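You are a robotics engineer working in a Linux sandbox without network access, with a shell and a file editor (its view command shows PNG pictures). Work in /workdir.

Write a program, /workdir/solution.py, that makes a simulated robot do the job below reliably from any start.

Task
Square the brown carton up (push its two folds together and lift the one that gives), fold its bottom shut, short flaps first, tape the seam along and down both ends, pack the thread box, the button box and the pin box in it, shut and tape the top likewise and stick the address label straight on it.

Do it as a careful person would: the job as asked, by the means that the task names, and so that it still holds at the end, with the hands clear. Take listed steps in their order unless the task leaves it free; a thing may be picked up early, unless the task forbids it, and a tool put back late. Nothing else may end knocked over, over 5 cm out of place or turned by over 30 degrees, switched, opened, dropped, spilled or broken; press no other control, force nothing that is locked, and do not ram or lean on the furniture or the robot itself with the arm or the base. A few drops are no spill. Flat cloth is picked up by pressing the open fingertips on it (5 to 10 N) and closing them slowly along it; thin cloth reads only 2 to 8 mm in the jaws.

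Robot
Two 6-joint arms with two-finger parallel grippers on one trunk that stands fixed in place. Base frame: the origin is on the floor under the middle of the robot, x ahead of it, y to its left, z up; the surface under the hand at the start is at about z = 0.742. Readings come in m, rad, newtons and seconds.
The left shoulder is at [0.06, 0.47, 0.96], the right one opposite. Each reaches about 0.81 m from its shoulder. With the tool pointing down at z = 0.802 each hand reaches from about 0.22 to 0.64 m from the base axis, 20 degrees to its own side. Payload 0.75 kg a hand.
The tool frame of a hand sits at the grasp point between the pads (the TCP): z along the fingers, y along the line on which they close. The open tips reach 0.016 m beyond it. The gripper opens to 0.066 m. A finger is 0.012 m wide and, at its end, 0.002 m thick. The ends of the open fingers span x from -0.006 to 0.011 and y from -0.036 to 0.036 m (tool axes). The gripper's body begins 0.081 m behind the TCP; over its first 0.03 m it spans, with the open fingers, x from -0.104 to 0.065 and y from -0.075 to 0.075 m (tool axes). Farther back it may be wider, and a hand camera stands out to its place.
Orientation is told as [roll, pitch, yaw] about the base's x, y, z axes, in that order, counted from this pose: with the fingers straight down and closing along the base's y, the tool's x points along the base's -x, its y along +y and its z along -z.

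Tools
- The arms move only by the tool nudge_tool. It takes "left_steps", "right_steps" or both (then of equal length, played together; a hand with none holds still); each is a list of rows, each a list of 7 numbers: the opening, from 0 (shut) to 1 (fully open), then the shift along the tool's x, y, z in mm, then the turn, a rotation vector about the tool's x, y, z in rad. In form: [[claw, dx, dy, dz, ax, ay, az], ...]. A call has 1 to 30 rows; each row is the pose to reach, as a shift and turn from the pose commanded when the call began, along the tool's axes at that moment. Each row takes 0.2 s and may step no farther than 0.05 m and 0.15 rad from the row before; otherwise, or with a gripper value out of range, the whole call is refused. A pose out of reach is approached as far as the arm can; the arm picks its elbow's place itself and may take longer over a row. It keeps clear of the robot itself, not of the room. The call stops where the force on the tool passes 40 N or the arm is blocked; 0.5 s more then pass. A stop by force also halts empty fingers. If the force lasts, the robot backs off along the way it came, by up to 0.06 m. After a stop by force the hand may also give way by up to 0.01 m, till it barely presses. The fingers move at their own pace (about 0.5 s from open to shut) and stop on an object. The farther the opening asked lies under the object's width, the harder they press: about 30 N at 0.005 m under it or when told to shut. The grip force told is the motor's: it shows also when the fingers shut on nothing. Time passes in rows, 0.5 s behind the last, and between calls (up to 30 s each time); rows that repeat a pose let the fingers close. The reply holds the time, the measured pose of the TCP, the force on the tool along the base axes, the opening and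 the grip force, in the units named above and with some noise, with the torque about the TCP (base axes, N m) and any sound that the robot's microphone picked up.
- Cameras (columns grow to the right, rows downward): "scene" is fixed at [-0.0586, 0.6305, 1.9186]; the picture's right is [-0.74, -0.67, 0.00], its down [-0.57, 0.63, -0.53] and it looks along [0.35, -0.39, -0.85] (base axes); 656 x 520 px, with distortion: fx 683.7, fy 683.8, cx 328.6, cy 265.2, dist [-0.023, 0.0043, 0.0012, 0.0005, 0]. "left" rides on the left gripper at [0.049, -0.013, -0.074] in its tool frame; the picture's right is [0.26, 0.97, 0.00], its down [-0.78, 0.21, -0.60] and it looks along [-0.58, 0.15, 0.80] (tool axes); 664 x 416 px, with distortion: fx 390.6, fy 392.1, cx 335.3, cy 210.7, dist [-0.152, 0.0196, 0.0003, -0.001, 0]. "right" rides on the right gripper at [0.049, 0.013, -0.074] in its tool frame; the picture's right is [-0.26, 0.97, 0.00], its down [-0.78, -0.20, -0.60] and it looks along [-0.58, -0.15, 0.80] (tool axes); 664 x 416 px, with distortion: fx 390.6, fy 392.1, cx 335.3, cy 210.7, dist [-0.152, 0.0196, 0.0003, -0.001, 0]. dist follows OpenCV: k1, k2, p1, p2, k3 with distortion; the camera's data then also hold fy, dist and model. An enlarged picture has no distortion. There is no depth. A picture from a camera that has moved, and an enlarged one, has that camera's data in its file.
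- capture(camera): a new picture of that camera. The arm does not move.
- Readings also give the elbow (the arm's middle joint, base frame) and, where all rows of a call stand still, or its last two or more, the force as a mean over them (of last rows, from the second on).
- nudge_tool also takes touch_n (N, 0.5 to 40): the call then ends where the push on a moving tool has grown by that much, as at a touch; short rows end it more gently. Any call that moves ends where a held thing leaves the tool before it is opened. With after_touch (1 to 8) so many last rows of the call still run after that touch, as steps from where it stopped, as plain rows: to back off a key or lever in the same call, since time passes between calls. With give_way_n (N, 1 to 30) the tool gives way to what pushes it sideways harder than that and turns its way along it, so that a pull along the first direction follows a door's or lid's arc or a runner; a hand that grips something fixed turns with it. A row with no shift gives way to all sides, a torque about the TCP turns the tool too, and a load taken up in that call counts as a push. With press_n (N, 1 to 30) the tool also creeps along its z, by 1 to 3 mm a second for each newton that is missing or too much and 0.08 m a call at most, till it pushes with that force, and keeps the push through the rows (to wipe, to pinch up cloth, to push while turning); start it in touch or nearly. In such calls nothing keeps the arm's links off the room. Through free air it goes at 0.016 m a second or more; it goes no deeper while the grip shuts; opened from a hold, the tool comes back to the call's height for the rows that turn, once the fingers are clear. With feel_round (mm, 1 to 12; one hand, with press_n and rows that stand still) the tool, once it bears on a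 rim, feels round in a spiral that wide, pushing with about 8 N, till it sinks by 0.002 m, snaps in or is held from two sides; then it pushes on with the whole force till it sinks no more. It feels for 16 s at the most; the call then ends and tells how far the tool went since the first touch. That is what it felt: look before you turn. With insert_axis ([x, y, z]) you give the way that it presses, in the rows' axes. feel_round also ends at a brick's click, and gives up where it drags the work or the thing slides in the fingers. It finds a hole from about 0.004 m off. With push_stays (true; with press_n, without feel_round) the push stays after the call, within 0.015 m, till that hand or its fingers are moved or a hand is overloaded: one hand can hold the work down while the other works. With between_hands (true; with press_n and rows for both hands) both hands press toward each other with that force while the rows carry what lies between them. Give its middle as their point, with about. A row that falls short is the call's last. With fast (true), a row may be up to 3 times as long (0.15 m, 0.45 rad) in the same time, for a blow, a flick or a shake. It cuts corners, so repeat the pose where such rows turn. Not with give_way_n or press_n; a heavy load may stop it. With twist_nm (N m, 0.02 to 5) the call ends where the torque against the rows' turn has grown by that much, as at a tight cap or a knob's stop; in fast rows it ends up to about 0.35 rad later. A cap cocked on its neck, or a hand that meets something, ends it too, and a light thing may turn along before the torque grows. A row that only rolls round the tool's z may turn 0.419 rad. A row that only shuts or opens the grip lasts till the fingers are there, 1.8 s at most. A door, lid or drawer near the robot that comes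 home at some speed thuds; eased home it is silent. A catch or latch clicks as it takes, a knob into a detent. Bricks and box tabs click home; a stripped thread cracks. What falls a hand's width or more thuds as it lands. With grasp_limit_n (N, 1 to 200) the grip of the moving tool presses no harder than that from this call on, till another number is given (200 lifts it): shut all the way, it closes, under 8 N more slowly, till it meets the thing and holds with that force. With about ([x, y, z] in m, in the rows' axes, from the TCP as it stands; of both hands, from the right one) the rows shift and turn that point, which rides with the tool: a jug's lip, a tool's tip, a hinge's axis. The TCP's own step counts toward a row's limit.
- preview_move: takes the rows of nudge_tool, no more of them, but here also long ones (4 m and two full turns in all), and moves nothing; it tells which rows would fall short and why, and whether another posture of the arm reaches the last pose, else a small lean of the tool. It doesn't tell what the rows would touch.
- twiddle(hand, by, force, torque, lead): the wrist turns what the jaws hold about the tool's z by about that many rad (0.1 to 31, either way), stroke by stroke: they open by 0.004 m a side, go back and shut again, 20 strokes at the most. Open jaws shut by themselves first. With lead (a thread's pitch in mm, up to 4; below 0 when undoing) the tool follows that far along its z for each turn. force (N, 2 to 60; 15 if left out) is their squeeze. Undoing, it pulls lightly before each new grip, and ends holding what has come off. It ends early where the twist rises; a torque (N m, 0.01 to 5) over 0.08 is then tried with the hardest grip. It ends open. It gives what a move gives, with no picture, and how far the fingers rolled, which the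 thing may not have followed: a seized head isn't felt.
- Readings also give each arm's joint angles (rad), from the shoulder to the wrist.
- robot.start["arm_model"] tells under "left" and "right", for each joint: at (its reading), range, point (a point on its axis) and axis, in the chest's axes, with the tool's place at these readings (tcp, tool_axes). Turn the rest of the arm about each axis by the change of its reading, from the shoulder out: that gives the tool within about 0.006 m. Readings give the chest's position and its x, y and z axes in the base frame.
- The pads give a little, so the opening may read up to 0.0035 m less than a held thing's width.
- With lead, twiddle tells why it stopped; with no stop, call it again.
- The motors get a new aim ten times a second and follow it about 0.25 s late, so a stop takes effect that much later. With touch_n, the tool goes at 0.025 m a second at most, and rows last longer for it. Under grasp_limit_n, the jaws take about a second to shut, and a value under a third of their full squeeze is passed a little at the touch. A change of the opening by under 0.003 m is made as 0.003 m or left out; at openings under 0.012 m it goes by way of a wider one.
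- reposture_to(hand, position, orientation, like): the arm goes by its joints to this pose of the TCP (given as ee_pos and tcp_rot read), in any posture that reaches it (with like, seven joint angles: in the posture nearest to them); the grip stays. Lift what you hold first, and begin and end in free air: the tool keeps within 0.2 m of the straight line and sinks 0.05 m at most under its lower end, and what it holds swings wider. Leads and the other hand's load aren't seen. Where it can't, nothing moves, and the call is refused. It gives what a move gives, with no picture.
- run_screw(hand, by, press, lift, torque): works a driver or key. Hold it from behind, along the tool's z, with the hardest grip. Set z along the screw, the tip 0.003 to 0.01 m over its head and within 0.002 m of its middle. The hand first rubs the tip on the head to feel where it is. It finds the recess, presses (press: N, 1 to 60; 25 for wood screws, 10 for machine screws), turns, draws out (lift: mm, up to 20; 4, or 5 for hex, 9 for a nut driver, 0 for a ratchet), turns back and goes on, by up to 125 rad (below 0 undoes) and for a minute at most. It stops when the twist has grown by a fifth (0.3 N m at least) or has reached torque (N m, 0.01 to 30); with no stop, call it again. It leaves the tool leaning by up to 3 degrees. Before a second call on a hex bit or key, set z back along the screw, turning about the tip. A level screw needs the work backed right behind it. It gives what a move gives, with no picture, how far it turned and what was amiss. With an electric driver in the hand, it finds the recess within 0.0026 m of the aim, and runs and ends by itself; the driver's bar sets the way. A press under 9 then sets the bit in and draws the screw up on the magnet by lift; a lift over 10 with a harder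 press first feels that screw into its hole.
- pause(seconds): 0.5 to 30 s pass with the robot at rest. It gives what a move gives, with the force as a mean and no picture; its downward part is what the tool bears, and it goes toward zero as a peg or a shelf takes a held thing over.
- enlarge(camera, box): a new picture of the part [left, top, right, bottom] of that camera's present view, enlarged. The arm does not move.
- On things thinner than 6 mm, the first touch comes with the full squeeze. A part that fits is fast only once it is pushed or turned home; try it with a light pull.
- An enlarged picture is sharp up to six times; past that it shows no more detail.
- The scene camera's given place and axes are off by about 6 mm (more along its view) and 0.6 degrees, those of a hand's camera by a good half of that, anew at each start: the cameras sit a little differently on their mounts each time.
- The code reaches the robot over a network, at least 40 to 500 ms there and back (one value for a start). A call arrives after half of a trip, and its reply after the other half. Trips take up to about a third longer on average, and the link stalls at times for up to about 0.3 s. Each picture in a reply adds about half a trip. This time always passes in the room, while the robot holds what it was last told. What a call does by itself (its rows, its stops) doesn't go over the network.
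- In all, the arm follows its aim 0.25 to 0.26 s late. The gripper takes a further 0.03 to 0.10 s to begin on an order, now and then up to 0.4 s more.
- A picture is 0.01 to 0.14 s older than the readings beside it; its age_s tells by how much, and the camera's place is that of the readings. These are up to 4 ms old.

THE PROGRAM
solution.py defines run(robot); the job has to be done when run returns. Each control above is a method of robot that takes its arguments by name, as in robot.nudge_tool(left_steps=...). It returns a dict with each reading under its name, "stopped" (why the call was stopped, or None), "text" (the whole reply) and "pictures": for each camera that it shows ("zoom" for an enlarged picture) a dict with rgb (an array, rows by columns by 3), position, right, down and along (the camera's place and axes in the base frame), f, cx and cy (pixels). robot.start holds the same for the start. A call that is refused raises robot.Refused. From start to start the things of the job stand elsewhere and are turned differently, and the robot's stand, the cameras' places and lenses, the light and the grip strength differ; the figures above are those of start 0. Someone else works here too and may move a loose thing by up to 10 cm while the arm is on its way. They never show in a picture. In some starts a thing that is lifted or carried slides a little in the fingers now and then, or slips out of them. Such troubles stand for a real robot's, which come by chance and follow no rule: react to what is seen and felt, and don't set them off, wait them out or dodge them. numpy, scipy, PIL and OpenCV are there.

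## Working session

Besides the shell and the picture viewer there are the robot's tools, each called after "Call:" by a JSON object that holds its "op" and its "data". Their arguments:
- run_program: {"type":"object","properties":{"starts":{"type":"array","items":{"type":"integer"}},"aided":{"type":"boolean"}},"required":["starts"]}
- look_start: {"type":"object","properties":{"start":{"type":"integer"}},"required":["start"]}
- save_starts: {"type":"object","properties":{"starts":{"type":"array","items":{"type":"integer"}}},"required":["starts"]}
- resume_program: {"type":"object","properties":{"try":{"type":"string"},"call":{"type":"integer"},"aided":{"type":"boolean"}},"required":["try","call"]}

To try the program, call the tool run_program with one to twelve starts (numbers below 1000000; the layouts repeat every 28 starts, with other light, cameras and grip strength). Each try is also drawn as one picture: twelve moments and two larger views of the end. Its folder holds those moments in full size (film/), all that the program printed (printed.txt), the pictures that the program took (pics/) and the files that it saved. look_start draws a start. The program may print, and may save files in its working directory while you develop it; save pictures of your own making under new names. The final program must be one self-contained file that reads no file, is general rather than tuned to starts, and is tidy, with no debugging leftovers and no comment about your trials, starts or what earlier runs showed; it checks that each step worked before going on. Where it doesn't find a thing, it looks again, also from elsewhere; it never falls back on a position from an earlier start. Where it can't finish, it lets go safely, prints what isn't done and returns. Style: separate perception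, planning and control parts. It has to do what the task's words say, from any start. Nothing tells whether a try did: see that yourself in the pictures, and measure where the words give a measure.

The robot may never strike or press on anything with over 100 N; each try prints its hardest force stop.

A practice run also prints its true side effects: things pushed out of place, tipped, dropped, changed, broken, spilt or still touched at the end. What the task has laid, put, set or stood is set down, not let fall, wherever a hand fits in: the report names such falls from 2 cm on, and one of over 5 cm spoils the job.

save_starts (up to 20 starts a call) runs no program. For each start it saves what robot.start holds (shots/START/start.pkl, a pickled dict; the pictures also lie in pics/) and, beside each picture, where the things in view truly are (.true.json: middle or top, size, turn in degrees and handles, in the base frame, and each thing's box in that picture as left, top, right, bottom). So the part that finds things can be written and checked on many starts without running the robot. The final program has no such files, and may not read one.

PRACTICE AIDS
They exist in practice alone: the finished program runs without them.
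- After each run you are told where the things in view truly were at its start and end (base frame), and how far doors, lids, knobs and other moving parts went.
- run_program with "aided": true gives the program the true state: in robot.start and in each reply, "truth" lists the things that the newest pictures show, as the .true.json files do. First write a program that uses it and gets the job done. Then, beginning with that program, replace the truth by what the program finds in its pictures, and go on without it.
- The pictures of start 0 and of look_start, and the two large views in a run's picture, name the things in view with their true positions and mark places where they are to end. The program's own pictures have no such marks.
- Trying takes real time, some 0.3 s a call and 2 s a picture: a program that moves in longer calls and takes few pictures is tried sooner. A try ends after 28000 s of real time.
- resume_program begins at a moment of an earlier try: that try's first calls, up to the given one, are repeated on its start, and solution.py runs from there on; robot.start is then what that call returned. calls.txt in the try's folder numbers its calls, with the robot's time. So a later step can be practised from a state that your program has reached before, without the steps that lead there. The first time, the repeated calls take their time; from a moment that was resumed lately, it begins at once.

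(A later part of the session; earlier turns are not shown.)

Call:
{"op": "resume_program", "data": {"try": "064_start13", "call": 266, "aided": true}}

```text
start 13: the program ran to its end; ended at 720 s after 31 calls; force stops 0; side effects: pc carton back bottom is still touched; pc gun is still touched; picture: runs/069_start13/film.png
truly, at the start (base frame, m): brown carton middle [0.397, 0.148, 0.744], turned 2.0 degrees; thread box middle [0.38, 0.367, 0.757], turned -45.0 degrees; brown carton inside top [0.398, 0.106, 0.815], turned 2.0 degrees; button box middle [0.61, 0.355, 0.756], turned -111.0 degrees; pin box middle [0.405, 0.516, 0.753], turned 100.0 degrees; address label middle [0.338, -0.191, 0.815], turned -117.0 degrees; brown carton left bottom flap middle [0.369, 0.067, 0.75], turned to 0.0 degrees (shut 90.0, open 0.0); brown carton front bottom flap middle [0.399, 0.064, 0.744], turned to 0.0 degrees (shut 90.0, open 0.0); brown carton left wall middle [0.367, 0.147, 0.75], turned to 2.0 degrees (shut 90.0, open 0.0); label feeder middle [0.368, -0.206, 0.777], turned -117.0 degrees; brown carton left top flap middle [0.364, 0.227, 0.75], turned to 0.0 degrees (shut 90.0, open 0.0); brown carton front top flap middle [0.394, 0.232, 0.744], turned to 0.0 degrees (shut 90.0, open 0.0); brown carton back top flap middle [0.534, 0.236, 0.753], turned to 0.0 degrees (shut 90.0, open 0.0); brown carton back bottom flap middle [0.539, 0.068, 0.753], turned to 0.0 degrees (shut 90.0, open 0.0); brown carton back wall middle [0.536, 0.152, 0.753], turned to 178.0 degrees (shut 90.0, open 0.0); brown carton right bottom flap middle [0.569, 0.073, 0.746], turned to -0.0 degrees (shut 90.0, open 0.0)
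truly, at the end (base frame, m): brown carton middle [0.384, -0.064, 0.861], turned -34.0 degrees; thread box middle [0.32, 0.381, 0.757], turned 14.0 degrees; brown carton inside top [0.424, -0.005, 0.903], turned -34.0 degrees; button box middle [0.595, 0.389, 0.756], turned -171.0 degrees; pin box middle [0.405, 0.516, 0.753], turned 100.0 degrees; address label middle [0.338, -0.191, 0.815], turned -117.0 degrees; brown carton back bottom flap middle [0.448, 0.023, 0.909], turned to 90.3 degrees (shut 90.0, open 0.0); brown carton back wall middle [0.468, 0.053, 0.861], turned to 91.6 degrees (shut 90.0, open 0.0); blue tape gun middle [0.273, 0.092, 1.035], turned -34.0 degrees; brown carton left bottom flap middle [0.371, 0.031, 0.905], turned to 90.0 degrees (shut 90.0, open 0.0); brown carton right bottom flap middle [0.481, -0.042, 0.905], turned to 90.0 degrees (shut 90.0, open 0.0); brown carton front bottom flap middle [0.404, -0.034, 0.909], turned to 90.3 degrees (shut 90.0, open 0.0); brown carton left wall middle [0.342, 0.052, 0.861], turned to 88.4 degrees (shut 90.0, open 0.0); brown carton right wall middle [0.51, -0.063, 0.861], turned to 88.4 degrees (shut 90.0, open 0.0); brown carton right top flap middle [0.51, -0.063, 0.781], turned to 0.0 degrees (shut 90.0, open 0.0); brown carton front top flap middle [0.384, -0.063, 0.777], turned to 1.3 degrees (shut 90.0, open 0.0)
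truly, parts that move: brown carton left bottom flap turns from 90 (shut) to 0 (open) degrees: 0 at the start, 0 to 90 on the way, 90 at the end; brown carton front bottom flap turns from 90 (shut) to 0 (open) degrees: 0 at the start, 0 to 90.3 on the way, 90.3 at the end; brown carton left wall turns from 90 (shut) to 0 (open) degrees: 2 at the start, 2 to 88.4 on the way, 88.4 at the end; brown carton left top flap turns from 90 (shut) to 0 (open) degrees: 0 at the start, 0 to 0 on the way, -0 at the end; brown carton front top flap turns from 90 (shut) to 0 (open) degrees: 0 at the start, 0 to 2 on the way, 1.3 at the end; brown carton back top flap turns from 90 (shut) to 0 (open) degrees: 0 at the start, -0.4 to 0 on the way, -0 at the end; brown carton back bottom flap turns from 90 (shut) to 0 (open) degrees: 0 at the start, 0 to 90.3 on the way, 90.3 at the end; brown carton back wall turns from 90 (shut) to 0 (open) degrees: 178 at the start, 91.6 to 178 on the way, 91.6 at the end
```

```bash
cd /workdir && dev/L
```

```text
== 069_start13
[272] track [ 0.428 -0.008  0.861] -34 [89. 50. 86. 51. 84.] 0.82
[272]    true (array([ 0.425, -0.007,  0.861]), -34.0) Kbf=52 fbf=53 ftf=2 lbf=88 rbf=88 rw=88 ([0.383, -0.065, 0.861], -34.0, 90)
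[274]   settle 2 [(array([-3., -1.,  6.]), array([0., 0., 0.]))]
[275] bear [ 0.0013 -0.0027  0.0034]
[277] gun 0.58 [ 3. -2. -8.] [-0.  2. -0.]
[279]   roll (0.124, -0.04, 78, 0, 0) at [123.   1. -41.] true [120.  -1. -43.] rot [-1.   0.2 -0.2] [0.384, -0.064, 0.861] F [ 6. 22. -0.] g 21.8 q2 1.08
[279]   settle 0 [(array([-0.,  1., -1.]), array([-0.,  1., -1.]))]
[280] heard rip
[281]   roll (0.109, -0.002, 78, -7, 0) at [95.  3. -3.] true [112.   3.  -3.] rot [ 0.9 -0.   5.8] [0.384, -0.064, 0.861] F [  2. -18. -12.] g 23.0 q2 0.95
[283]   roll (0.111, 0.023, 77, -1, 0) at [100.   3.  25.] true [100.   4.  22.] rot [2.3 0.3 0.6] [0.384, -0.064, 0.861] F [-1. -7. -6.] g 21.8 q2 0.81
[284]   settle 1 [(array([-7.,  9.,  2.]), array([ 1., -2., -0.]))]
[286]   roll (0.088, 0.021, 77, -1, 0) at [86.  2. 21.] true [86. -0. 18.] rot [ 0.2 -0.   0.5] [0.384, -0.064, 0.861] F [ 5. 25.  5.] g 21.8 q2 0.88
[286]   settle 0 [(array([-1.,  2., -0.]), array([-1.,  2., -0.]))]
[287] heard rip, rip
[288]   roll (0.035, 0.014, 77, -1, -12) at [46.  1. 17.] true [47. -2. 14.] rot [ 0.4 -0.6  0.7] [0.384, -0.064, 0.861] F [ 3. 13. 10.] g 21.8 q2 0.98
[290] heard rip
[293]   settle 3 [(array([-1.,  1., -3.]), array([ 0.,  1., -1.]))]
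[294] bear [ 0.0007  0.0028 -0.0027]
[295] heard rip, rip, rip
[296] heard rip, rip
[297]   roll (-0.092, 0.015, 30, 0, -4) at [-87.   0.  13.] true [-86.  -4.  12.] rot [0.7 0.1 0.4] [0.384, -0.064, 0.861] F [ 14. -17.  -5.] g 21.8 q2 0.58
[297] TROUBLE tape_seam the right hand cannot reach [0.212 0.146 1.045] ['tape_seam:120', 'roll:90', 'roll:92', 'move:144', 'commands:62']
[297] CKPT trouble t=0 real=99
```

```bash
cd /workdir; ls; wc -l src/*.py
```

```text
dev
pics
runs
shots
solution.py
src
start0
view
   134 src/10_geometry.py
   137 src/20_arm.py
   431 src/30_vision.py
   212 src/35_shapes.py
    87 src/40_calibration.py
   195 src/50_planning.py
   188 src/55_paths.py
   237 src/56_paths2.py
   227 src/60_control.py
    89 src/70_workplace.py
   102 src/80_survey.py
   181 src/82_square.py
   126 src/84_close.py
  2346 total
```

```bash
cd /workdir; cat src/10*.py src/20*.py
```

```text
"""Squares up a flat carton, shuts and tapes its bottom, packs it, shuts, tapes and labels it.

The file has five parts: geometry and the model of the arms, perception (pictures to the places
of things), planning (places to hand paths), control (hand paths to calls of the robot) and the
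job itself, in which every step is looked at and repeated until it has worked.
Lengths are in metres, forces in newtons and angles in degrees, save joint angles and rotation
vectors, which are in radians.
"""
import itertools
from typing import NamedTuple

import cv2
import numpy as np
from scipy.optimize import least_squares
from scipy.spatial.transform import Rotation

# ======================================================================================
# Geometry
# ======================================================================================

X, Y, Z = np.eye(3)
ZERO = np.zeros(3)
LEVEL = np.eye(3)
HOME = (ZERO, LEVEL)
DOWN = np.diag([-1.0, 1.0, -1.0])


class Trouble(Exception):
    """A step did not go as it should."""


def vec(*parts):
    return np.array(parts, float)


def norm(v):
    return np.linalg.norm(v, axis=-1)


def unit(v):
    return v / np.maximum(norm(v), 1e-12)[..., None]


def dot(a, b):
    return np.einsum("...i,...i->...", a, b)


def turned(R, v):
    return np.einsum("...ij,...j->...i", R, v)


def rot(vector):
    return cv2.Rodrigues(np.asarray(vector, float))[0]


def rotvec(R):
    return Rotation.from_matrix(R).as_rotvec()


def about(axis, angle):
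    """Rotations by angles in radians about the coordinate axis with this index."""
    i, j = (axis + 1) % 3, (axis + 2) % 3
    R = np.zeros(np.shape(angle) + (3, 3))
    R[..., axis, axis] = 1
    R[..., i, i] = R[..., j, j] = np.cos(angle)
    R[..., j, i] = np.sin(angle)
    R[..., i, j] = -R[..., j, i]
    return R


def turn(axis, degrees):
    return rot(np.radians(degrees) * axis)


def heading(v):
    return np.degrees(np.arctan2(v[1], v[0]))


def slope(v):
    return np.degrees(np.arcsin(np.clip(v[2] / norm(v), -1, 1)))


def blend(a, b, degrees):
    """The direction that lies so many degrees from a toward b, which is square to a."""
    return np.cos(np.radians(degrees)) * a + np.sin(np.radians(degrees)) * b


def bearing(degrees):
    return blend(X, Y, degrees)


def wrap(angle, period=360.0):
    return (angle + period / 2) % period - period / 2


def axes_from(z, y):
    z = unit(z)
    y = unit(y - z * (y @ z))
    return np.column_stack([np.cross(y, z), y, z])


def aimed(toward, tilt, roll=0.0):
    """Tool axes that lean from straight down by tilt, the tips toward a heading."""
    return turn(Z, toward) @ turn(Y, -tilt) @ DOWN @ turn(Z, roll)


def ramp(x, start, end):
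    return np.clip((x - start) / (end - start), 0, 1)


class Block(NamedTuple):
    """An obstacle."""
    centre: np.ndarray
    half: np.ndarray
    axes: np.ndarray = LEVEL

    def distance(self, points):
        beyond = np.abs((points - self.centre) @ self.axes) - self.half
        return norm(np.maximum(beyond, 0)) + np.minimum(beyond.max(-1), 0)


class Goal(NamedTuple):
    """A pose of a hand with its opening and the force it is to exert; None keeps what is."""
    p: np.ndarray = None
    R: np.ndarray = None
    grip: float = None
    push: np.ndarray = None

    def by(self, shift=ZERO, **changes):
        return self._replace(p=self.p + shift, **changes)


def between(a, b, share):
    return b._replace(p=a.p + share * (b.p - a.p), R=a.R @ rot(share * rotvec(a.R.T @ b.R)))
# ======================================================================================
# Model of the arms
# ======================================================================================

SIDES = LEFT, RIGHT = "left", "right"
OTHER = {LEFT: RIGHT, RIGHT: LEFT}
SHOULDER = {LEFT: vec(0.06, 0.47, 0.96), RIGHT: vec(0.06, -0.47, 0.96)}
UPPER_ARM, FOREARM, HAND_LENGTH, UPPER_ARM_BEND = 0.3058, 0.3, 0.2, 0.196
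JOINT_LOW = vec(-1.9, -1.815, 0.1, -3.05, -1.83, -3.05)
JOINT_HIGH = vec(1.9, 1.2217, 3.1, 3.05, 2.199, 3.05)
JOINT_WEIGHT = vec(0.5, 0.5, 0.4, 0.2, 0.25, 0.12)
JOINT_STIFFNESS = vec(75, 330, 400, 75, 165, 25)
JOINT_FRICTION = vec(0.003, 0.0037, 0.0037, 0.004, 0.004, 0.004)
JOINT_DRAG = vec(0.15, 0.5, 0.4, 0.1, 0.15, 0.1)
NEUTRAL = vec(0, 0, 1.5, 0, 1, 0)
TIP = 0.016
JAW = 0.066
CAMERA_PLACE = {LEFT: vec(0.049, -0.013, -0.074), RIGHT: vec(0.049, 0.013, -0.074)}
CAMERA_AXES = {LEFT: axes_from(vec(-0.58, 0.15, 0.8), vec(-0.78, 0.21, -0.6)),
               RIGHT: axes_from(vec(-0.58, -0.15, 0.8), vec(-0.78, -0.2, -0.6))}


class Chain:
    """Where the links of an arm are at joint angles q, of shape (..., 6)."""

    def __init__(self, side, q):
        self.side = side
        self.base = about(2, q[..., 0])
        self.fore = self.base @ about(1, q[..., 1] + q[..., 2])
        self.rolled = self.fore @ about(2, q[..., 3])
        self.R = self.rolled @ about(1, q[..., 4]) @ about(2, q[..., 5])
        upper = self.base @ about(1, q[..., 1] + UPPER_ARM_BEND)
        self.elbow = SHOULDER[side] + UPPER_ARM * upper[..., 2]
        self.wrist = self.elbow + FOREARM * self.fore[..., 2]
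        self.p = self.wrist + HAND_LENGTH * self.R[..., 2]
        self.shoulder = np.broadcast_to(SHOULDER[side], self.p.shape)

    def torques(self, point, force):
        """Joint torques that a force at a point of the hand amounts to."""
        axes = (self.base[..., 2], self.base[..., 1], self.base[..., 1], self.fore[..., 2],
                self.rolled[..., 1], self.R[..., 2])
        pivots = (self.shoulder, self.shoulder, self.elbow, self.wrist, self.wrist, self.wrist)
        return np.stack([dot(a, np.cross(point - o, force)) for a, o in zip(axes, pivots)], -1)

    def weight_torques(self, load, load_centre):
        masses = ((0.79, self.shoulder + 0.69 * (self.elbow - self.shoulder), 2),
                  (0.73, self.elbow + 0.62 * (self.wrist - self.elbow), 4),
                  (0.705, self.wrist + self.R @ vec(-0.008, 0, 0.1), 6),
                  (load, self.p + self.R @ load_centre, 6))
        return sum(self.torques(centre, -9.81 * mass * Z) * (np.arange(6) < joints)
                   for mass, centre, joints in masses)

    def balls(self, grip, cargo=None):
        """Centres and radii of balls that cover the hand, what it carries and the forearm."""
        hand = hand_balls(self.side, grip)
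        if cargo is not None:
            hand = np.vstack([hand, cargo])
        along = np.linspace(0, 0.85, 7)[:, None]
        forearm = self.elbow[..., None, :] + along * (self.wrist - self.elbow)[..., None, :]
        centres = self.p[..., None, :] + hand[:, :3] @ np.swapaxes(self.R, -1, -2)
        return np.concatenate([centres, forearm], -2), np.r_[hand[:, 3], np.full(7, 0.036)]

    def silhouette(self, grip):
        """Balls that cover the whole arm, for telling where it may show in a picture."""
        centres, radii = self.balls(grip)
        along = np.linspace(0, 1, 6)[:, None]
        foot = (self.shoulder - 0.08 * Z)[..., None, :]
        upper = foot + along * (self.elbow[..., None, :] - foot)
        return np.concatenate([centres, upper], -2), np.r_[radii, np.linspace(0.1, 0.055, 6)]


def hand_balls(side, grip):
    finger = ((0.003, 0.001, 0.011, 0.006), (0.002, 0.003, -0.002, 0.01),
              (0.002, 0.005, -0.018, 0.014), (0.001, 0.008, -0.038, 0.02),
              (0.0, 0.008, -0.06, 0.024))
    return np.array(
        [(x, sign * (JAW / 2 * grip + y), z, r) for sign in (-1, 1) for x, y, z, r in finger]
        + [(x, y, -0.093, 0.019) for x in (-0.016, 0.017) for y in np.linspace(-0.062, 0.062, 5)]
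        + [(0.05, CAMERA_PLACE[side][1], -0.082, 0.019), (-0.096, 0, -0.116, 0.031),
           (-0.056, 0, -0.11, 0.025)]
        + [(0, 0, z, 0.042) for z in (-0.135, -0.168, -0.2)])


def posture(side, p, R):
    """Joint angles for tool poses, with the wrist bent forward; NaN where out of reach."""
    wrist = p - HAND_LENGTH * R[..., 2] - SHOULDER[side]
    azimuth = np.arctan2(wrist[..., 1], wrist[..., 0])
    out, up, span = norm(wrist[..., :2]), wrist[..., 2], norm(wrist)
    cosine = (UPPER_ARM ** 2 + span ** 2 - FOREARM ** 2) / (2 * UPPER_ARM * span)
    upper = np.arctan2(out, up) - np.arccos(np.where(np.abs(cosine) < 1, cosine, np.nan))
    fore = np.arctan2(out - UPPER_ARM * np.sin(upper), up - UPPER_ARM * np.cos(upper))
    M = np.swapaxes(about(2, azimuth) @ about(1, fore), -1, -2) @ R
    elbow = (fore - upper) % (2 * np.pi)
    return np.stack([azimuth, upper - UPPER_ARM_BEND, elbow + UPPER_ARM_BEND,
                     np.arctan2(M[..., 1, 2], M[..., 0, 2]),
                     np.arccos(np.clip(M[..., 2, 2], -1, 1)),
                     np.arctan2(M[..., 2, 1], -M[..., 2, 0])], -1)


def nearest_form(q, near):
    """Of the joint angles that give the same tool pose as q, those nearest to near."""
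    flipped = q * vec(1, 1, 1, 1, -1, 1) + vec(0, 0, 0, np.pi, 0, np.pi)
    a, b = wrap(q - near, 2 * np.pi), wrap(flipped - near, 2 * np.pi)
    return near + np.where((np.abs(b).sum(-1) < np.abs(a).sum(-1))[..., None], b, a)


def joint_path(side, p, R, start=None):
    """Unbroken joint angles for the poses along the last leading axis of p and R."""
    q = posture(side, p, R)
    previous = q[..., 0, :] if start is None else start
    for i in range(q.shape[-2]):
        previous = q[..., i, :] = nearest_form(q[..., i, :], previous)
    return q


def joint_room(q):
    """Distance in radians from the nearest joint limit; negative where out of reach."""
    return np.nan_to_num(np.minimum(q - JOINT_LOW, JOINT_HIGH - q).min(-1), nan=-1.0)


def joint_distance(a, b):
    return norm((a - b) * JOINT_WEIGHT)


def tips_at(point, R, grip=None, push=None):
    return Goal(point - TIP * R[:, 2], R, grip, push)


def within_reach(side, point, R, offset=TIP * Z, reach=0.583):
    """Leans R about the tool point at offset, which lies at point, until the arm reaches."""
    for _ in range(60):
        back = -R @ (offset + HAND_LENGTH * Z)
        wrist = point + back - SHOULDER[side]
        if norm(wrist) <= reach:
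            break
        R = rot(0.015 * unit(np.cross(wrist, back))) @ R
    return R
```

```bash
cd /workdir; cat src/50*.py src/55*.py
```

```text
# ======================================================================================
# Planning: free ways and places to look from
# ======================================================================================

TABLE = Block(vec(0.7, 0, TABLE_Z - 0.2), vec(0.5, 1.2, 0.2))
STAND = Block(vec(-0.022, 0, 0.633), vec(0.2, 0.7, 0.2))
CLUTTER = Block(vec(0.7, 0, TABLE_Z), vec(0.5, 0.7, 0.08))


def backdrop(x):
    """Where the leaning poster may be as long as it is only known to stand beyond x."""
    axes = turn(Y, 28)
    return Block(vec(x, 0.1, TABLE_Z) + axes @ vec(0.2, 0, 0.15), vec(0.2, 0.33, 0.17), axes)


def poster_block(poster):
    return Block(poster.point(vec(0.145, 0, -0.045)), vec(0.175, 0.235, 0.055), poster.R)


class Obstacles:
    """Blocks, and the balls of the other arm."""

    def __init__(self, blocks, balls=None):
        self.centres, self.halves, self.axes = (np.array(column) for column in zip(*blocks))
        self.balls = balls

    def gap(self, centres, radii):
        """The least distance from each set of balls, of shape (..., balls, 3)."""
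        local = centres @ np.hstack(self.axes) - np.einsum("bi,bij->bj", self.centres,
                                                           self.axes).ravel()
        beyond = np.abs(local.reshape(*centres.shape[:-1], -1, 3)) - self.halves
        outside = np.maximum(beyond, 0)
        gaps = (np.sqrt(dot(outside, outside)) + np.minimum(beyond.max(-1), 0)).min(-1)
        gap = (gaps - radii).min(-1)
        if self.balls is not None:
            gap = np.minimum(gap, gap_between((centres, radii), self.balls))
        return np.nan_to_num(gap, nan=-1.0)


def gap_between(a, b):
    squares = (dot(a[0], a[0])[..., None] + dot(b[0], b[0])[..., None, :]
               - 2 * a[0] @ np.swapaxes(b[0], -1, -2))
    return (np.sqrt(np.maximum(squares, 0)) - a[1][:, None] - b[1]).min((-1, -2))


def blocked_share(eyes, targets, balls):
    """The share of the targets that the balls hide from each eye."""
    rays = targets - eyes[..., None, :]
    centres = balls[0] - eyes[..., None, :]
    along = unit(rays) @ np.swapaxes(centres, -1, -2)
    aside = dot(centres, centres)[..., None, :] - along ** 2
    return ((aside < balls[1] ** 2) & (along > 0) & (along < norm(rays)[..., None])).any(-1).mean(-1)


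def around(point, radius):
    return point + radius * np.array([ZERO, X, -X, Y, -Y, 0.6 * Z, 0.5 * (X + Y), 0.5 * (X - Y),
                                      -0.5 * (X + Y), 0.5 * (Y - X)])


def plan_route(hand, goal, obstacles, room=0.025):
    """Goals that take the hand from where it is to the goal, round the obstacles."""
    side, start = hand.side, hand.aimed_q
    end = posture(side, goal.p, goal.R)
    if joint_room(end) < 0:
        raise Trouble(f"the {side} hand cannot reach {goal.p.round(3)}")
    grip = hand.aim.grip if goal.grip is None else goal.grip

    def gaps(q):
        return obstacles.gap(*Chain(side, q).balls(max(grip, hand.aim.grip), hand.cargo))

    at_start, at_end = gaps(np.array([start, end])) - 0.002

    def free(a, b):
        q = np.linspace(a, b, int(joint_distance(a, b) / 0.012) + 2)
        need = np.minimum(at_start + 0.15 * joint_distance(q, start),
                          at_end + 0.15 * joint_distance(q, end))
        if hand.upright is not None and (Chain(side, q).R @ hand.upright)[:, 2].min() < -0.25:
            return False
        return (gaps(q) >= np.minimum(need, room)).all()

    corners = [start, end] if free(start, end) else search_way(start, end, free)
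    if corners is None:
        raise Trouble(f"the {side} hand finds no free way to {goal.p.round(3)}")
    q = np.vstack([np.linspace(a, b, int(max(joint_distance(a, b) / 0.03,
                                             np.abs(a - b).max() / 0.12)) + 2)[1:]
                   for a, b in zip(corners, corners[1:])])
    chain = Chain(side, q)
    return [Goal(p, R, grip, ZERO) for p, R in zip(chain.p, chain.R)]


def search_way(start, end, free):
    """Grows a tree from either end until they meet, then cuts the corners of the way."""
    random = np.random.default_rng(0)
    low, high = JOINT_LOW + 0.08, JOINT_HIGH - 0.06
    low[2], low[4] = 0.3, 0.2
    trees = [[[start]], [[end]]]
    for attempt in range(2500):
        mine, theirs = trees[attempt % 2], trees[1 - attempt % 2]
        q = start + (end - start) * random.random()
        q = np.clip(q + random.normal(size=6) * (0.06 + attempt / 4000) / JOINT_WEIGHT, low, high)
        branch = mine[joint_distance(np.array([b[-1] for b in mine]), q).argmin()]
        q = branch[-1] + (q - branch[-1]) * min(1, 0.12 / joint_distance(q, branch[-1]))
        if not free(branch[-1], q):
            continue
        mine.append(branch + [q])
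        facing = theirs[joint_distance(np.array([b[-1] for b in theirs]), q).argmin()]
        if free(q, facing[-1]):
            way = (mine[-1] + facing[::-1])[::-1 if attempt % 2 else 1]
            break
    else:
        return None
    for attempt in range(40):
        i, j = np.sort(random.integers(0, len(way) - 1, 2))
        a = way[i] + (way[i + 1] - way[i]) * random.random() * (attempt % 2)
        b = way[j + 1] + (way[j] - way[j + 1]) * random.random() * (attempt % 2)
        if i < j and free(a, b):
            way = way[:i + 1] + [a, b] * (attempt % 2) + way[j + 1:]
    return way


def easy(q):
    """Whether postures are well within the joints' limits and away from a straight wrist."""
    return (joint_room(q) > 0.12) & (q[..., 2] > 0.4) & (q[..., 4] > 0.3)


def camera_postures(hand, targets, directions, distances, obstacles, random):
    """Free postures in which the hand's camera sees a target over the fingertips."""
    x = unit(np.cross(directions, random.normal(size=directions.shape)))
    camera = np.stack([x, np.cross(directions, x), directions], -1) @ turn(X, -5)
    R = camera @ CAMERA_AXES[hand.side].T
    eyes = targets - distances[:, None] * directions
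    q = posture(hand.side, eyes - R @ CAMERA_PLACE[hand.side], R)
    usable = np.flatnonzero(easy(q))
    usable = usable[obstacles.gap(*Chain(hand.side, q[usable]).balls(1.0, hand.cargo)) > 0.03]
    if not len(usable):
        raise Trouble(f"the {hand.side} camera has no place to look from")
    return q[usable], eyes[usable], usable


def posture_goal(side, q, grip=None):
    chain = Chain(side, q)
    return Goal(chain.p, chain.R, grip)


def plan_look(hand, targets, direction, distance, obstacles, scene_eye):
    """A goal from which the hand's camera sees the targets, roughly along a direction."""
    random = np.random.default_rng(0)
    directions = unit(unit(direction) + random.normal(size=(1500, 3)) * 0.3)
    factors = random.uniform(0.8, 1.4, len(directions))
    q, eyes, used = camera_postures(hand, targets.mean(0), directions, distance * factors,
                                    obstacles, random)
    cost = (joint_distance(q, hand.aimed_q) + 1.2 * norm(directions[used] - unit(direction))
            + 0.7 * np.abs(factors[used] - 1) + blocked_share(eyes, targets, obstacles.balls)
            + 0.6 * blocked_share(scene_eye, targets, Chain(hand.side, q).silhouette(1.0)))
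    return posture_goal(hand.side, q[cost.argmin()], 1.0 if hand.cargo is None else None)


def plan_rest(hand, targets, obstacles, scene_eye):
    """A goal to the side of the work from which the arm hides little of the targets."""
    sign = 1 if hand.side == LEFT else -1
    poses = [(SHOULDER[hand.side] + out * bearing(sign * angle) + up * Z, aimed(sign * angle, tilt))
             for angle in (0, 15, 30, 45, 60) for out, up, tilt in ((0.24, 0.04, 10), (0.33, 0.1, 30))]
    q = posture(hand.side, *map(np.array, zip(*poses)))
    chain = Chain(hand.side, q)
    cost = (blocked_share(scene_eye, targets, chain.silhouette(1.0)) + 0.02 * np.abs(q[:, 0])
            + 9 * ~easy(q) + 9 * (obstacles.gap(*chain.balls(1.0, hand.cargo)) < 0.03))
    return posture_goal(hand.side, q[cost.argmin()])


def plan_calibration(hand, mat, obstacles, count, seed):
    """Goals from which the camera sees the mat in postures that tell the arm's errors apart."""
    random = np.random.default_rng(seed)
    directions = unit(random.normal(size=(1200, 3)) * vec(0.45, 0.45, 0) - Z)
    targets = mat.p + random.normal(size=directions.shape) * vec(0.02, 0.03, 0)
    q = camera_postures(hand, targets, directions, random.uniform(0.27, 0.4, len(targets)),
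                        obstacles, random)[0]
    chain = Chain(hand.side, q)
    levers = np.stack([chain.torques(mat.p, force) for force in LEVEL], 1)
    turns = np.stack([chain.torques(mat.p + a, b) - chain.torques(mat.p, b)
                      for a, b in ((X, Y), (Y, Z), (Z, X))], 1)
    mount = np.concatenate([chain.R, np.zeros_like(chain.R)], 1)
    shift = np.broadcast_to(np.eye(6)[:, [0, 1, 3]], mount.shape)
    slopes = np.concatenate([np.concatenate([levers, 0.2 * turns], 1), 0.2 * mount, shift], 2)
    gains = np.swapaxes(slopes, 1, 2) @ slopes
    known, chosen = 1e-3 * np.eye(12), []
    for _ in range(count):
        merit = np.linalg.slogdet(known + gains)[1]
        merit[chosen] = -np.inf
        chosen.append(merit.argmax())
        known = known + gains[chosen[-1]]
    goals, here = [], hand.aimed_q
    while chosen:
        here = q[chosen.pop(joint_distance(q[chosen], here).argmin())]
        goals.append(posture_goal(hand.side, here, 1.0))
    return goals
# ======================================================================================
# Planning: the paths of the hands for each step, and the places to work at
# ======================================================================================

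def strain(paths, obstacles, cargo=None):
    """0 for paths that are easy and clear when played together, 1 or more if they are not safe."""
    margins, balls = [], []
    for side, path in paths.items():
        q = joint_path(side, np.array([goal.p for goal in path]),
                       np.array([goal.R for goal in path]))
        if np.isnan(q).any():
            return 20.0
        balls.append(Chain(side, q).balls(max(goal.grip for goal in path), cargo))
        margins += [joint_room(q).min() / 0.15, (q[:, 2].min() - 0.4) / 0.25,
                    (np.abs(q[:, 4]).min() - 0.08) / 0.22, obstacles.gap(*balls[-1]).min() / 0.02]
    if len(balls) == 2:
        margins.append((gap_between(*balls).min() + 0.004) / 0.015)
    return min(20.0, (np.maximum(1 - np.array(margins), 0) ** 2).sum())


def both(pairs):
    """Turns a list of goals for both hands into a path for each hand."""
    return {side: [pair[side] for pair in pairs] for side in SIDES}


def easiest(side, paths, obstacles, cargo=None):
    """The least strained of the paths, which come in order of preference, and its strain."""
    best, least = None, np.inf
    for rank, path in enumerate(paths):
        if 0.02 * rank >= least:
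            break
        cost = strain({side: path}, obstacles, cargo) + 0.02 * rank
        if cost < least:
            best, least = path, cost
    return best, least


def footprint(thing, height=0.01):
    """Small balls along the outline of a thing's solids on the table."""
    points = thing.edge_points(slice(None, None, 3))
    points = points[points[:, 2] < TABLE_Z + 0.08]
    return np.c_[points[:, :2], np.full(len(points), TABLE_Z + height)], np.zeros(len(points))


def glide(a, b, share):
    """The thing a on its way to the place of b, turning about its middle."""
    middle = a.R.T @ (a.edge_points(slice(None)).mean(0) - a.p)
    R = rot(share * rotvec(b.R @ a.R.T)) @ a.R
    return a.at(a.point(middle) + share * (b.point(middle) - a.point(middle)) - R @ middle, R)


# ---- sliding, squaring and standing up the carton ----

CLOSING_PLACE, PACKING_PLACE = vec(0.425, -0.03, -33), vec(0.41, 0.05, -105)
OPENING = ((16, 0, 12, 24), (25, 0, 10, 26), (40, 0, 8, 32), (55, 0, 6, 38), (70, 0, 5, 40))
OVERFOLDING = ((85, 12, 4, 40), (100, 25, 4, 40), (115, 40, 4, 40), (128, 53, 4, 40),
               (138, 63, 4, 40))
LAYING_BACK = ((125, 50, 3, 40), (112, 30, 2, 42), (102, 15, 1, 46), (96, 4, 0, 48), (90, 0, 0, 46))


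def at_folds(carton, corner, lift, squeeze, tilt, out=0.0):
    """Both hands' shut tips at the folds, as the carton opens and rolls up by the angle lift."""
    u = carton.u
    pivot = carton.p + LENGTH / 2 * u
    arms = {LEFT: LENGTH * blend(-u, Z, lift) - (0.003 + out) * u - CARD * Z,
            RIGHT: WIDTH * blend(u, Z, corner - lift) + (0.003 + out) * u - 0.002 * Z}
    push = squeeze * unit(arms[RIGHT] - arms[LEFT])
    return {side: tips_at(pivot + arms[side], aimed(heading(sign * u), tilt, -90 * sign), 0.0,
                          sign * push) for side, sign in zip(SIDES, (1, -1))}


def standing_up_paths(carton, target):
    """Ways to take the lying carton by its upper wall, with a level hand, and stand it up."""
    roof = carton.p + WIDTH * blend(carton.u, carton.v, carton.corner_angle) + CARD / 2 * Z
    R = target.R @ carton.R.T
    for (swing, spot), roll in itertools.product(
            ((0, -0.04), (15, -0.04), (15, 0), (30, 0), (30, 0.04), (40, 0.04)), (1, -1)):
        inward = blend(-carton.R[:, 2], carton.u, swing)
        grasp = tips_at(roof + spot * carton.u + 0.033 * carton.R[:, 2],
                        axes_from(inward, roll * Z), 0.5, ZERO)
        lifted = grasp.by(0.07 * Z, grip=0.0)
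        end = Goal(target.centre + R @ (grasp.p - carton.centre), R @ grasp.R, 0.0, ZERO)
        yield [grasp.by(-0.11 * inward), grasp, lifted,
               between(lifted, end.by(0.025 * Z), 0.5).by(0.03 * Z), end.by(0.025 * Z),
               end.by(0.003 * Z)]


def squaring_paths(carton):
    stages = [(2, 0, 0, 24, 0.012), OPENING[1], OPENING[4], OVERFOLDING[-1], LAYING_BACK[-2]]
    return both([at_folds(carton, *stage) for stage in stages])


def flat_place_cost(carton, fixed, mat):
    cost = strain(squaring_paths(carton), fixed)
    cost += ramp(fixed.gap(*footprint(carton)), 0.025, 0) ** 2
    if cost < 3:
        standing = standing_carton(CLOSING_PLACE[:2], CLOSING_PLACE[2])
        cost += easiest(LEFT, standing_up_paths(carton.with_joints(0, 88), standing), fixed)[1]
    folds = np.abs(carton.p + np.outer((-0.11, 0.25), carton.u) - mat.p)
    return cost + 8 * np.maximum(folds[:, 0] - 0.1, 0).sum() + np.maximum(folds[:, 1] - 0.19, 0).sum()


def plan_flat_place(carton, fixed, mat):
    """A place for the flat carton, not far from where it lies, at which it can be squared up."""
    trials = [lying_carton(x, y, yaw) for x in np.arange(0.36, 0.57, 0.02)
              for y in np.arange(0.04, 0.27, 0.02) for yaw in range(-110, -59, 10)]

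    def effort(trial):
        return (0.5 * norm(trial.p - carton.p) + 0.1 * norm(rotvec(trial.R @ carton.R.T))
                + 0.3 * np.abs(trial.u[0]))

    best, least = None, np.inf
    for trial in sorted(trials, key=effort):
        if effort(trial) >= least:
            break
        cost = effort(trial) + flat_place_cost(trial, fixed, mat)
        if cost < least and min(fixed.gap(*footprint(glide(carton, trial, share)))
                                for share in (0.25, 0.5, 0.75)) > 0.004:
            best, least = trial, cost
    if best is None:
        raise Trouble("there is no room to square the carton up")
    return best


def plan_slide(carton, target, obstacles, press):
    """Paths on which both hands press on the flat carton and slide it all or part of the way."""
    spots = [vec(s, 0.008, w) for s in np.linspace(-0.07, 0.21, 8) for w in (0, -0.04, 0.04, -0.085, 0.085)]
    pairs = sorted(itertools.permutations(range(len(spots)), 2),
                   key=lambda pair: -min(norm(spots[pair[0]] - spots[pair[1]]), 0.25)
                   + abs(spots[pair[0]][2]) + abs(spots[pair[1]][2]))
    for part in (1, 0.6, 0.4, 0.25):
        stages = [glide(carton, target, part * share) for share in np.linspace(0, 1, 5)]
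        paths = {}
        for side, (index, spot) in itertools.product(SIDES, enumerate(spots)):
            points = [stage.point(spot) for stage in stages]
            path = [tips_at(point, aimed(heading(point - SHOULDER[side]), 22), 0.0, -press * Z)
                    for point in points]
            if strain({side: path}, obstacles) < 0.3:
                paths[side, index] = path
        for left, right in pairs:
            if (LEFT, left) in paths and (RIGHT, right) in paths and norm(spots[left] - spots[right]) > 0.17:
                pair = {LEFT: paths[LEFT, left], RIGHT: paths[RIGHT, right]}
                if strain(pair, obstacles) < 0.6:
                    return pair
    raise Trouble("the hands cannot get at the flat carton")


def room_needed(carton, target):
    """Balls that cover where the flat carton slides and where the left hand works on it."""
    path = squaring_paths(target)[LEFT]
    q = joint_path(LEFT, np.array([goal.p for goal in path]), np.array([goal.R for goal in path]))
    centres, radii = Chain(LEFT, q).balls(0.0)
    swept = [footprint(glide(carton, target, share)) for share in np.linspace(0, 1, 9)]
    return (np.vstack([*centres] + [balls[0] for balls in swept]),
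            np.concatenate([radii] * len(q) + [balls[1] for balls in swept]))


# ---- the boxes ----

def box_balls(name):
    length, width, height = BOX_SIZES[name]
    return np.array([(x, 0, 0, np.hypot(width, height) / 2)
                     for x in np.linspace(-1, 1, 3) * (length - width) / 2])


def box_grasps(box, size, along, tilts):
    """Paths down to a box from either end, to take it so far along from its middle."""
    for tilt, sign in itertools.product(tilts, (1, -1)):
        ahead = sign * box.R[:, 0]
        point = box.p + along * ahead + (size[2] / 2 - 0.016) * Z
        goal = tips_at(point, within_reach(LEFT, point + 0.06 * Z, aimed(heading(ahead), tilt), reach=0.595), 1.0, ZERO)
        yield [goal.by(0.06 * Z), goal]


def plan_parking(box, hand, keep_clear, obstacles, mat):
    """A path on which the hand sets the box that it holds down out of the way."""
    trials = [box.at(vec(x, y, box.p[2]), turn(Z, angle) @ box.R)
              for x in np.arange(mat.p[0] - 0.09, 0.62, 0.025)
              for y in np.arange(0.28, mat.p[1] + 0.54, 0.025) for angle in range(-60, 61, 30)]
    trials.sort(key=lambda trial: norm(trial.p - box.p) + 0.1 * np.abs(trial.R[1, 0]))
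    for room in (0.04, 0.02):
        for trial in trials:
            if min(Obstacles(trial.blocks()).gap(*keep_clear) + 0.015, obstacles.gap(*footprint(trial))) > room:
                R = trial.R @ hand.held.R.T
                goal = Goal(trial.p - R @ hand.held.p, R, 1.0, ZERO)
                if strain({LEFT: [goal.by(0.05 * Z), goal]}, obstacles) < 0.2:
                    return goal._replace(grip=None)
    raise Trouble("there is no room to set a box aside")
```

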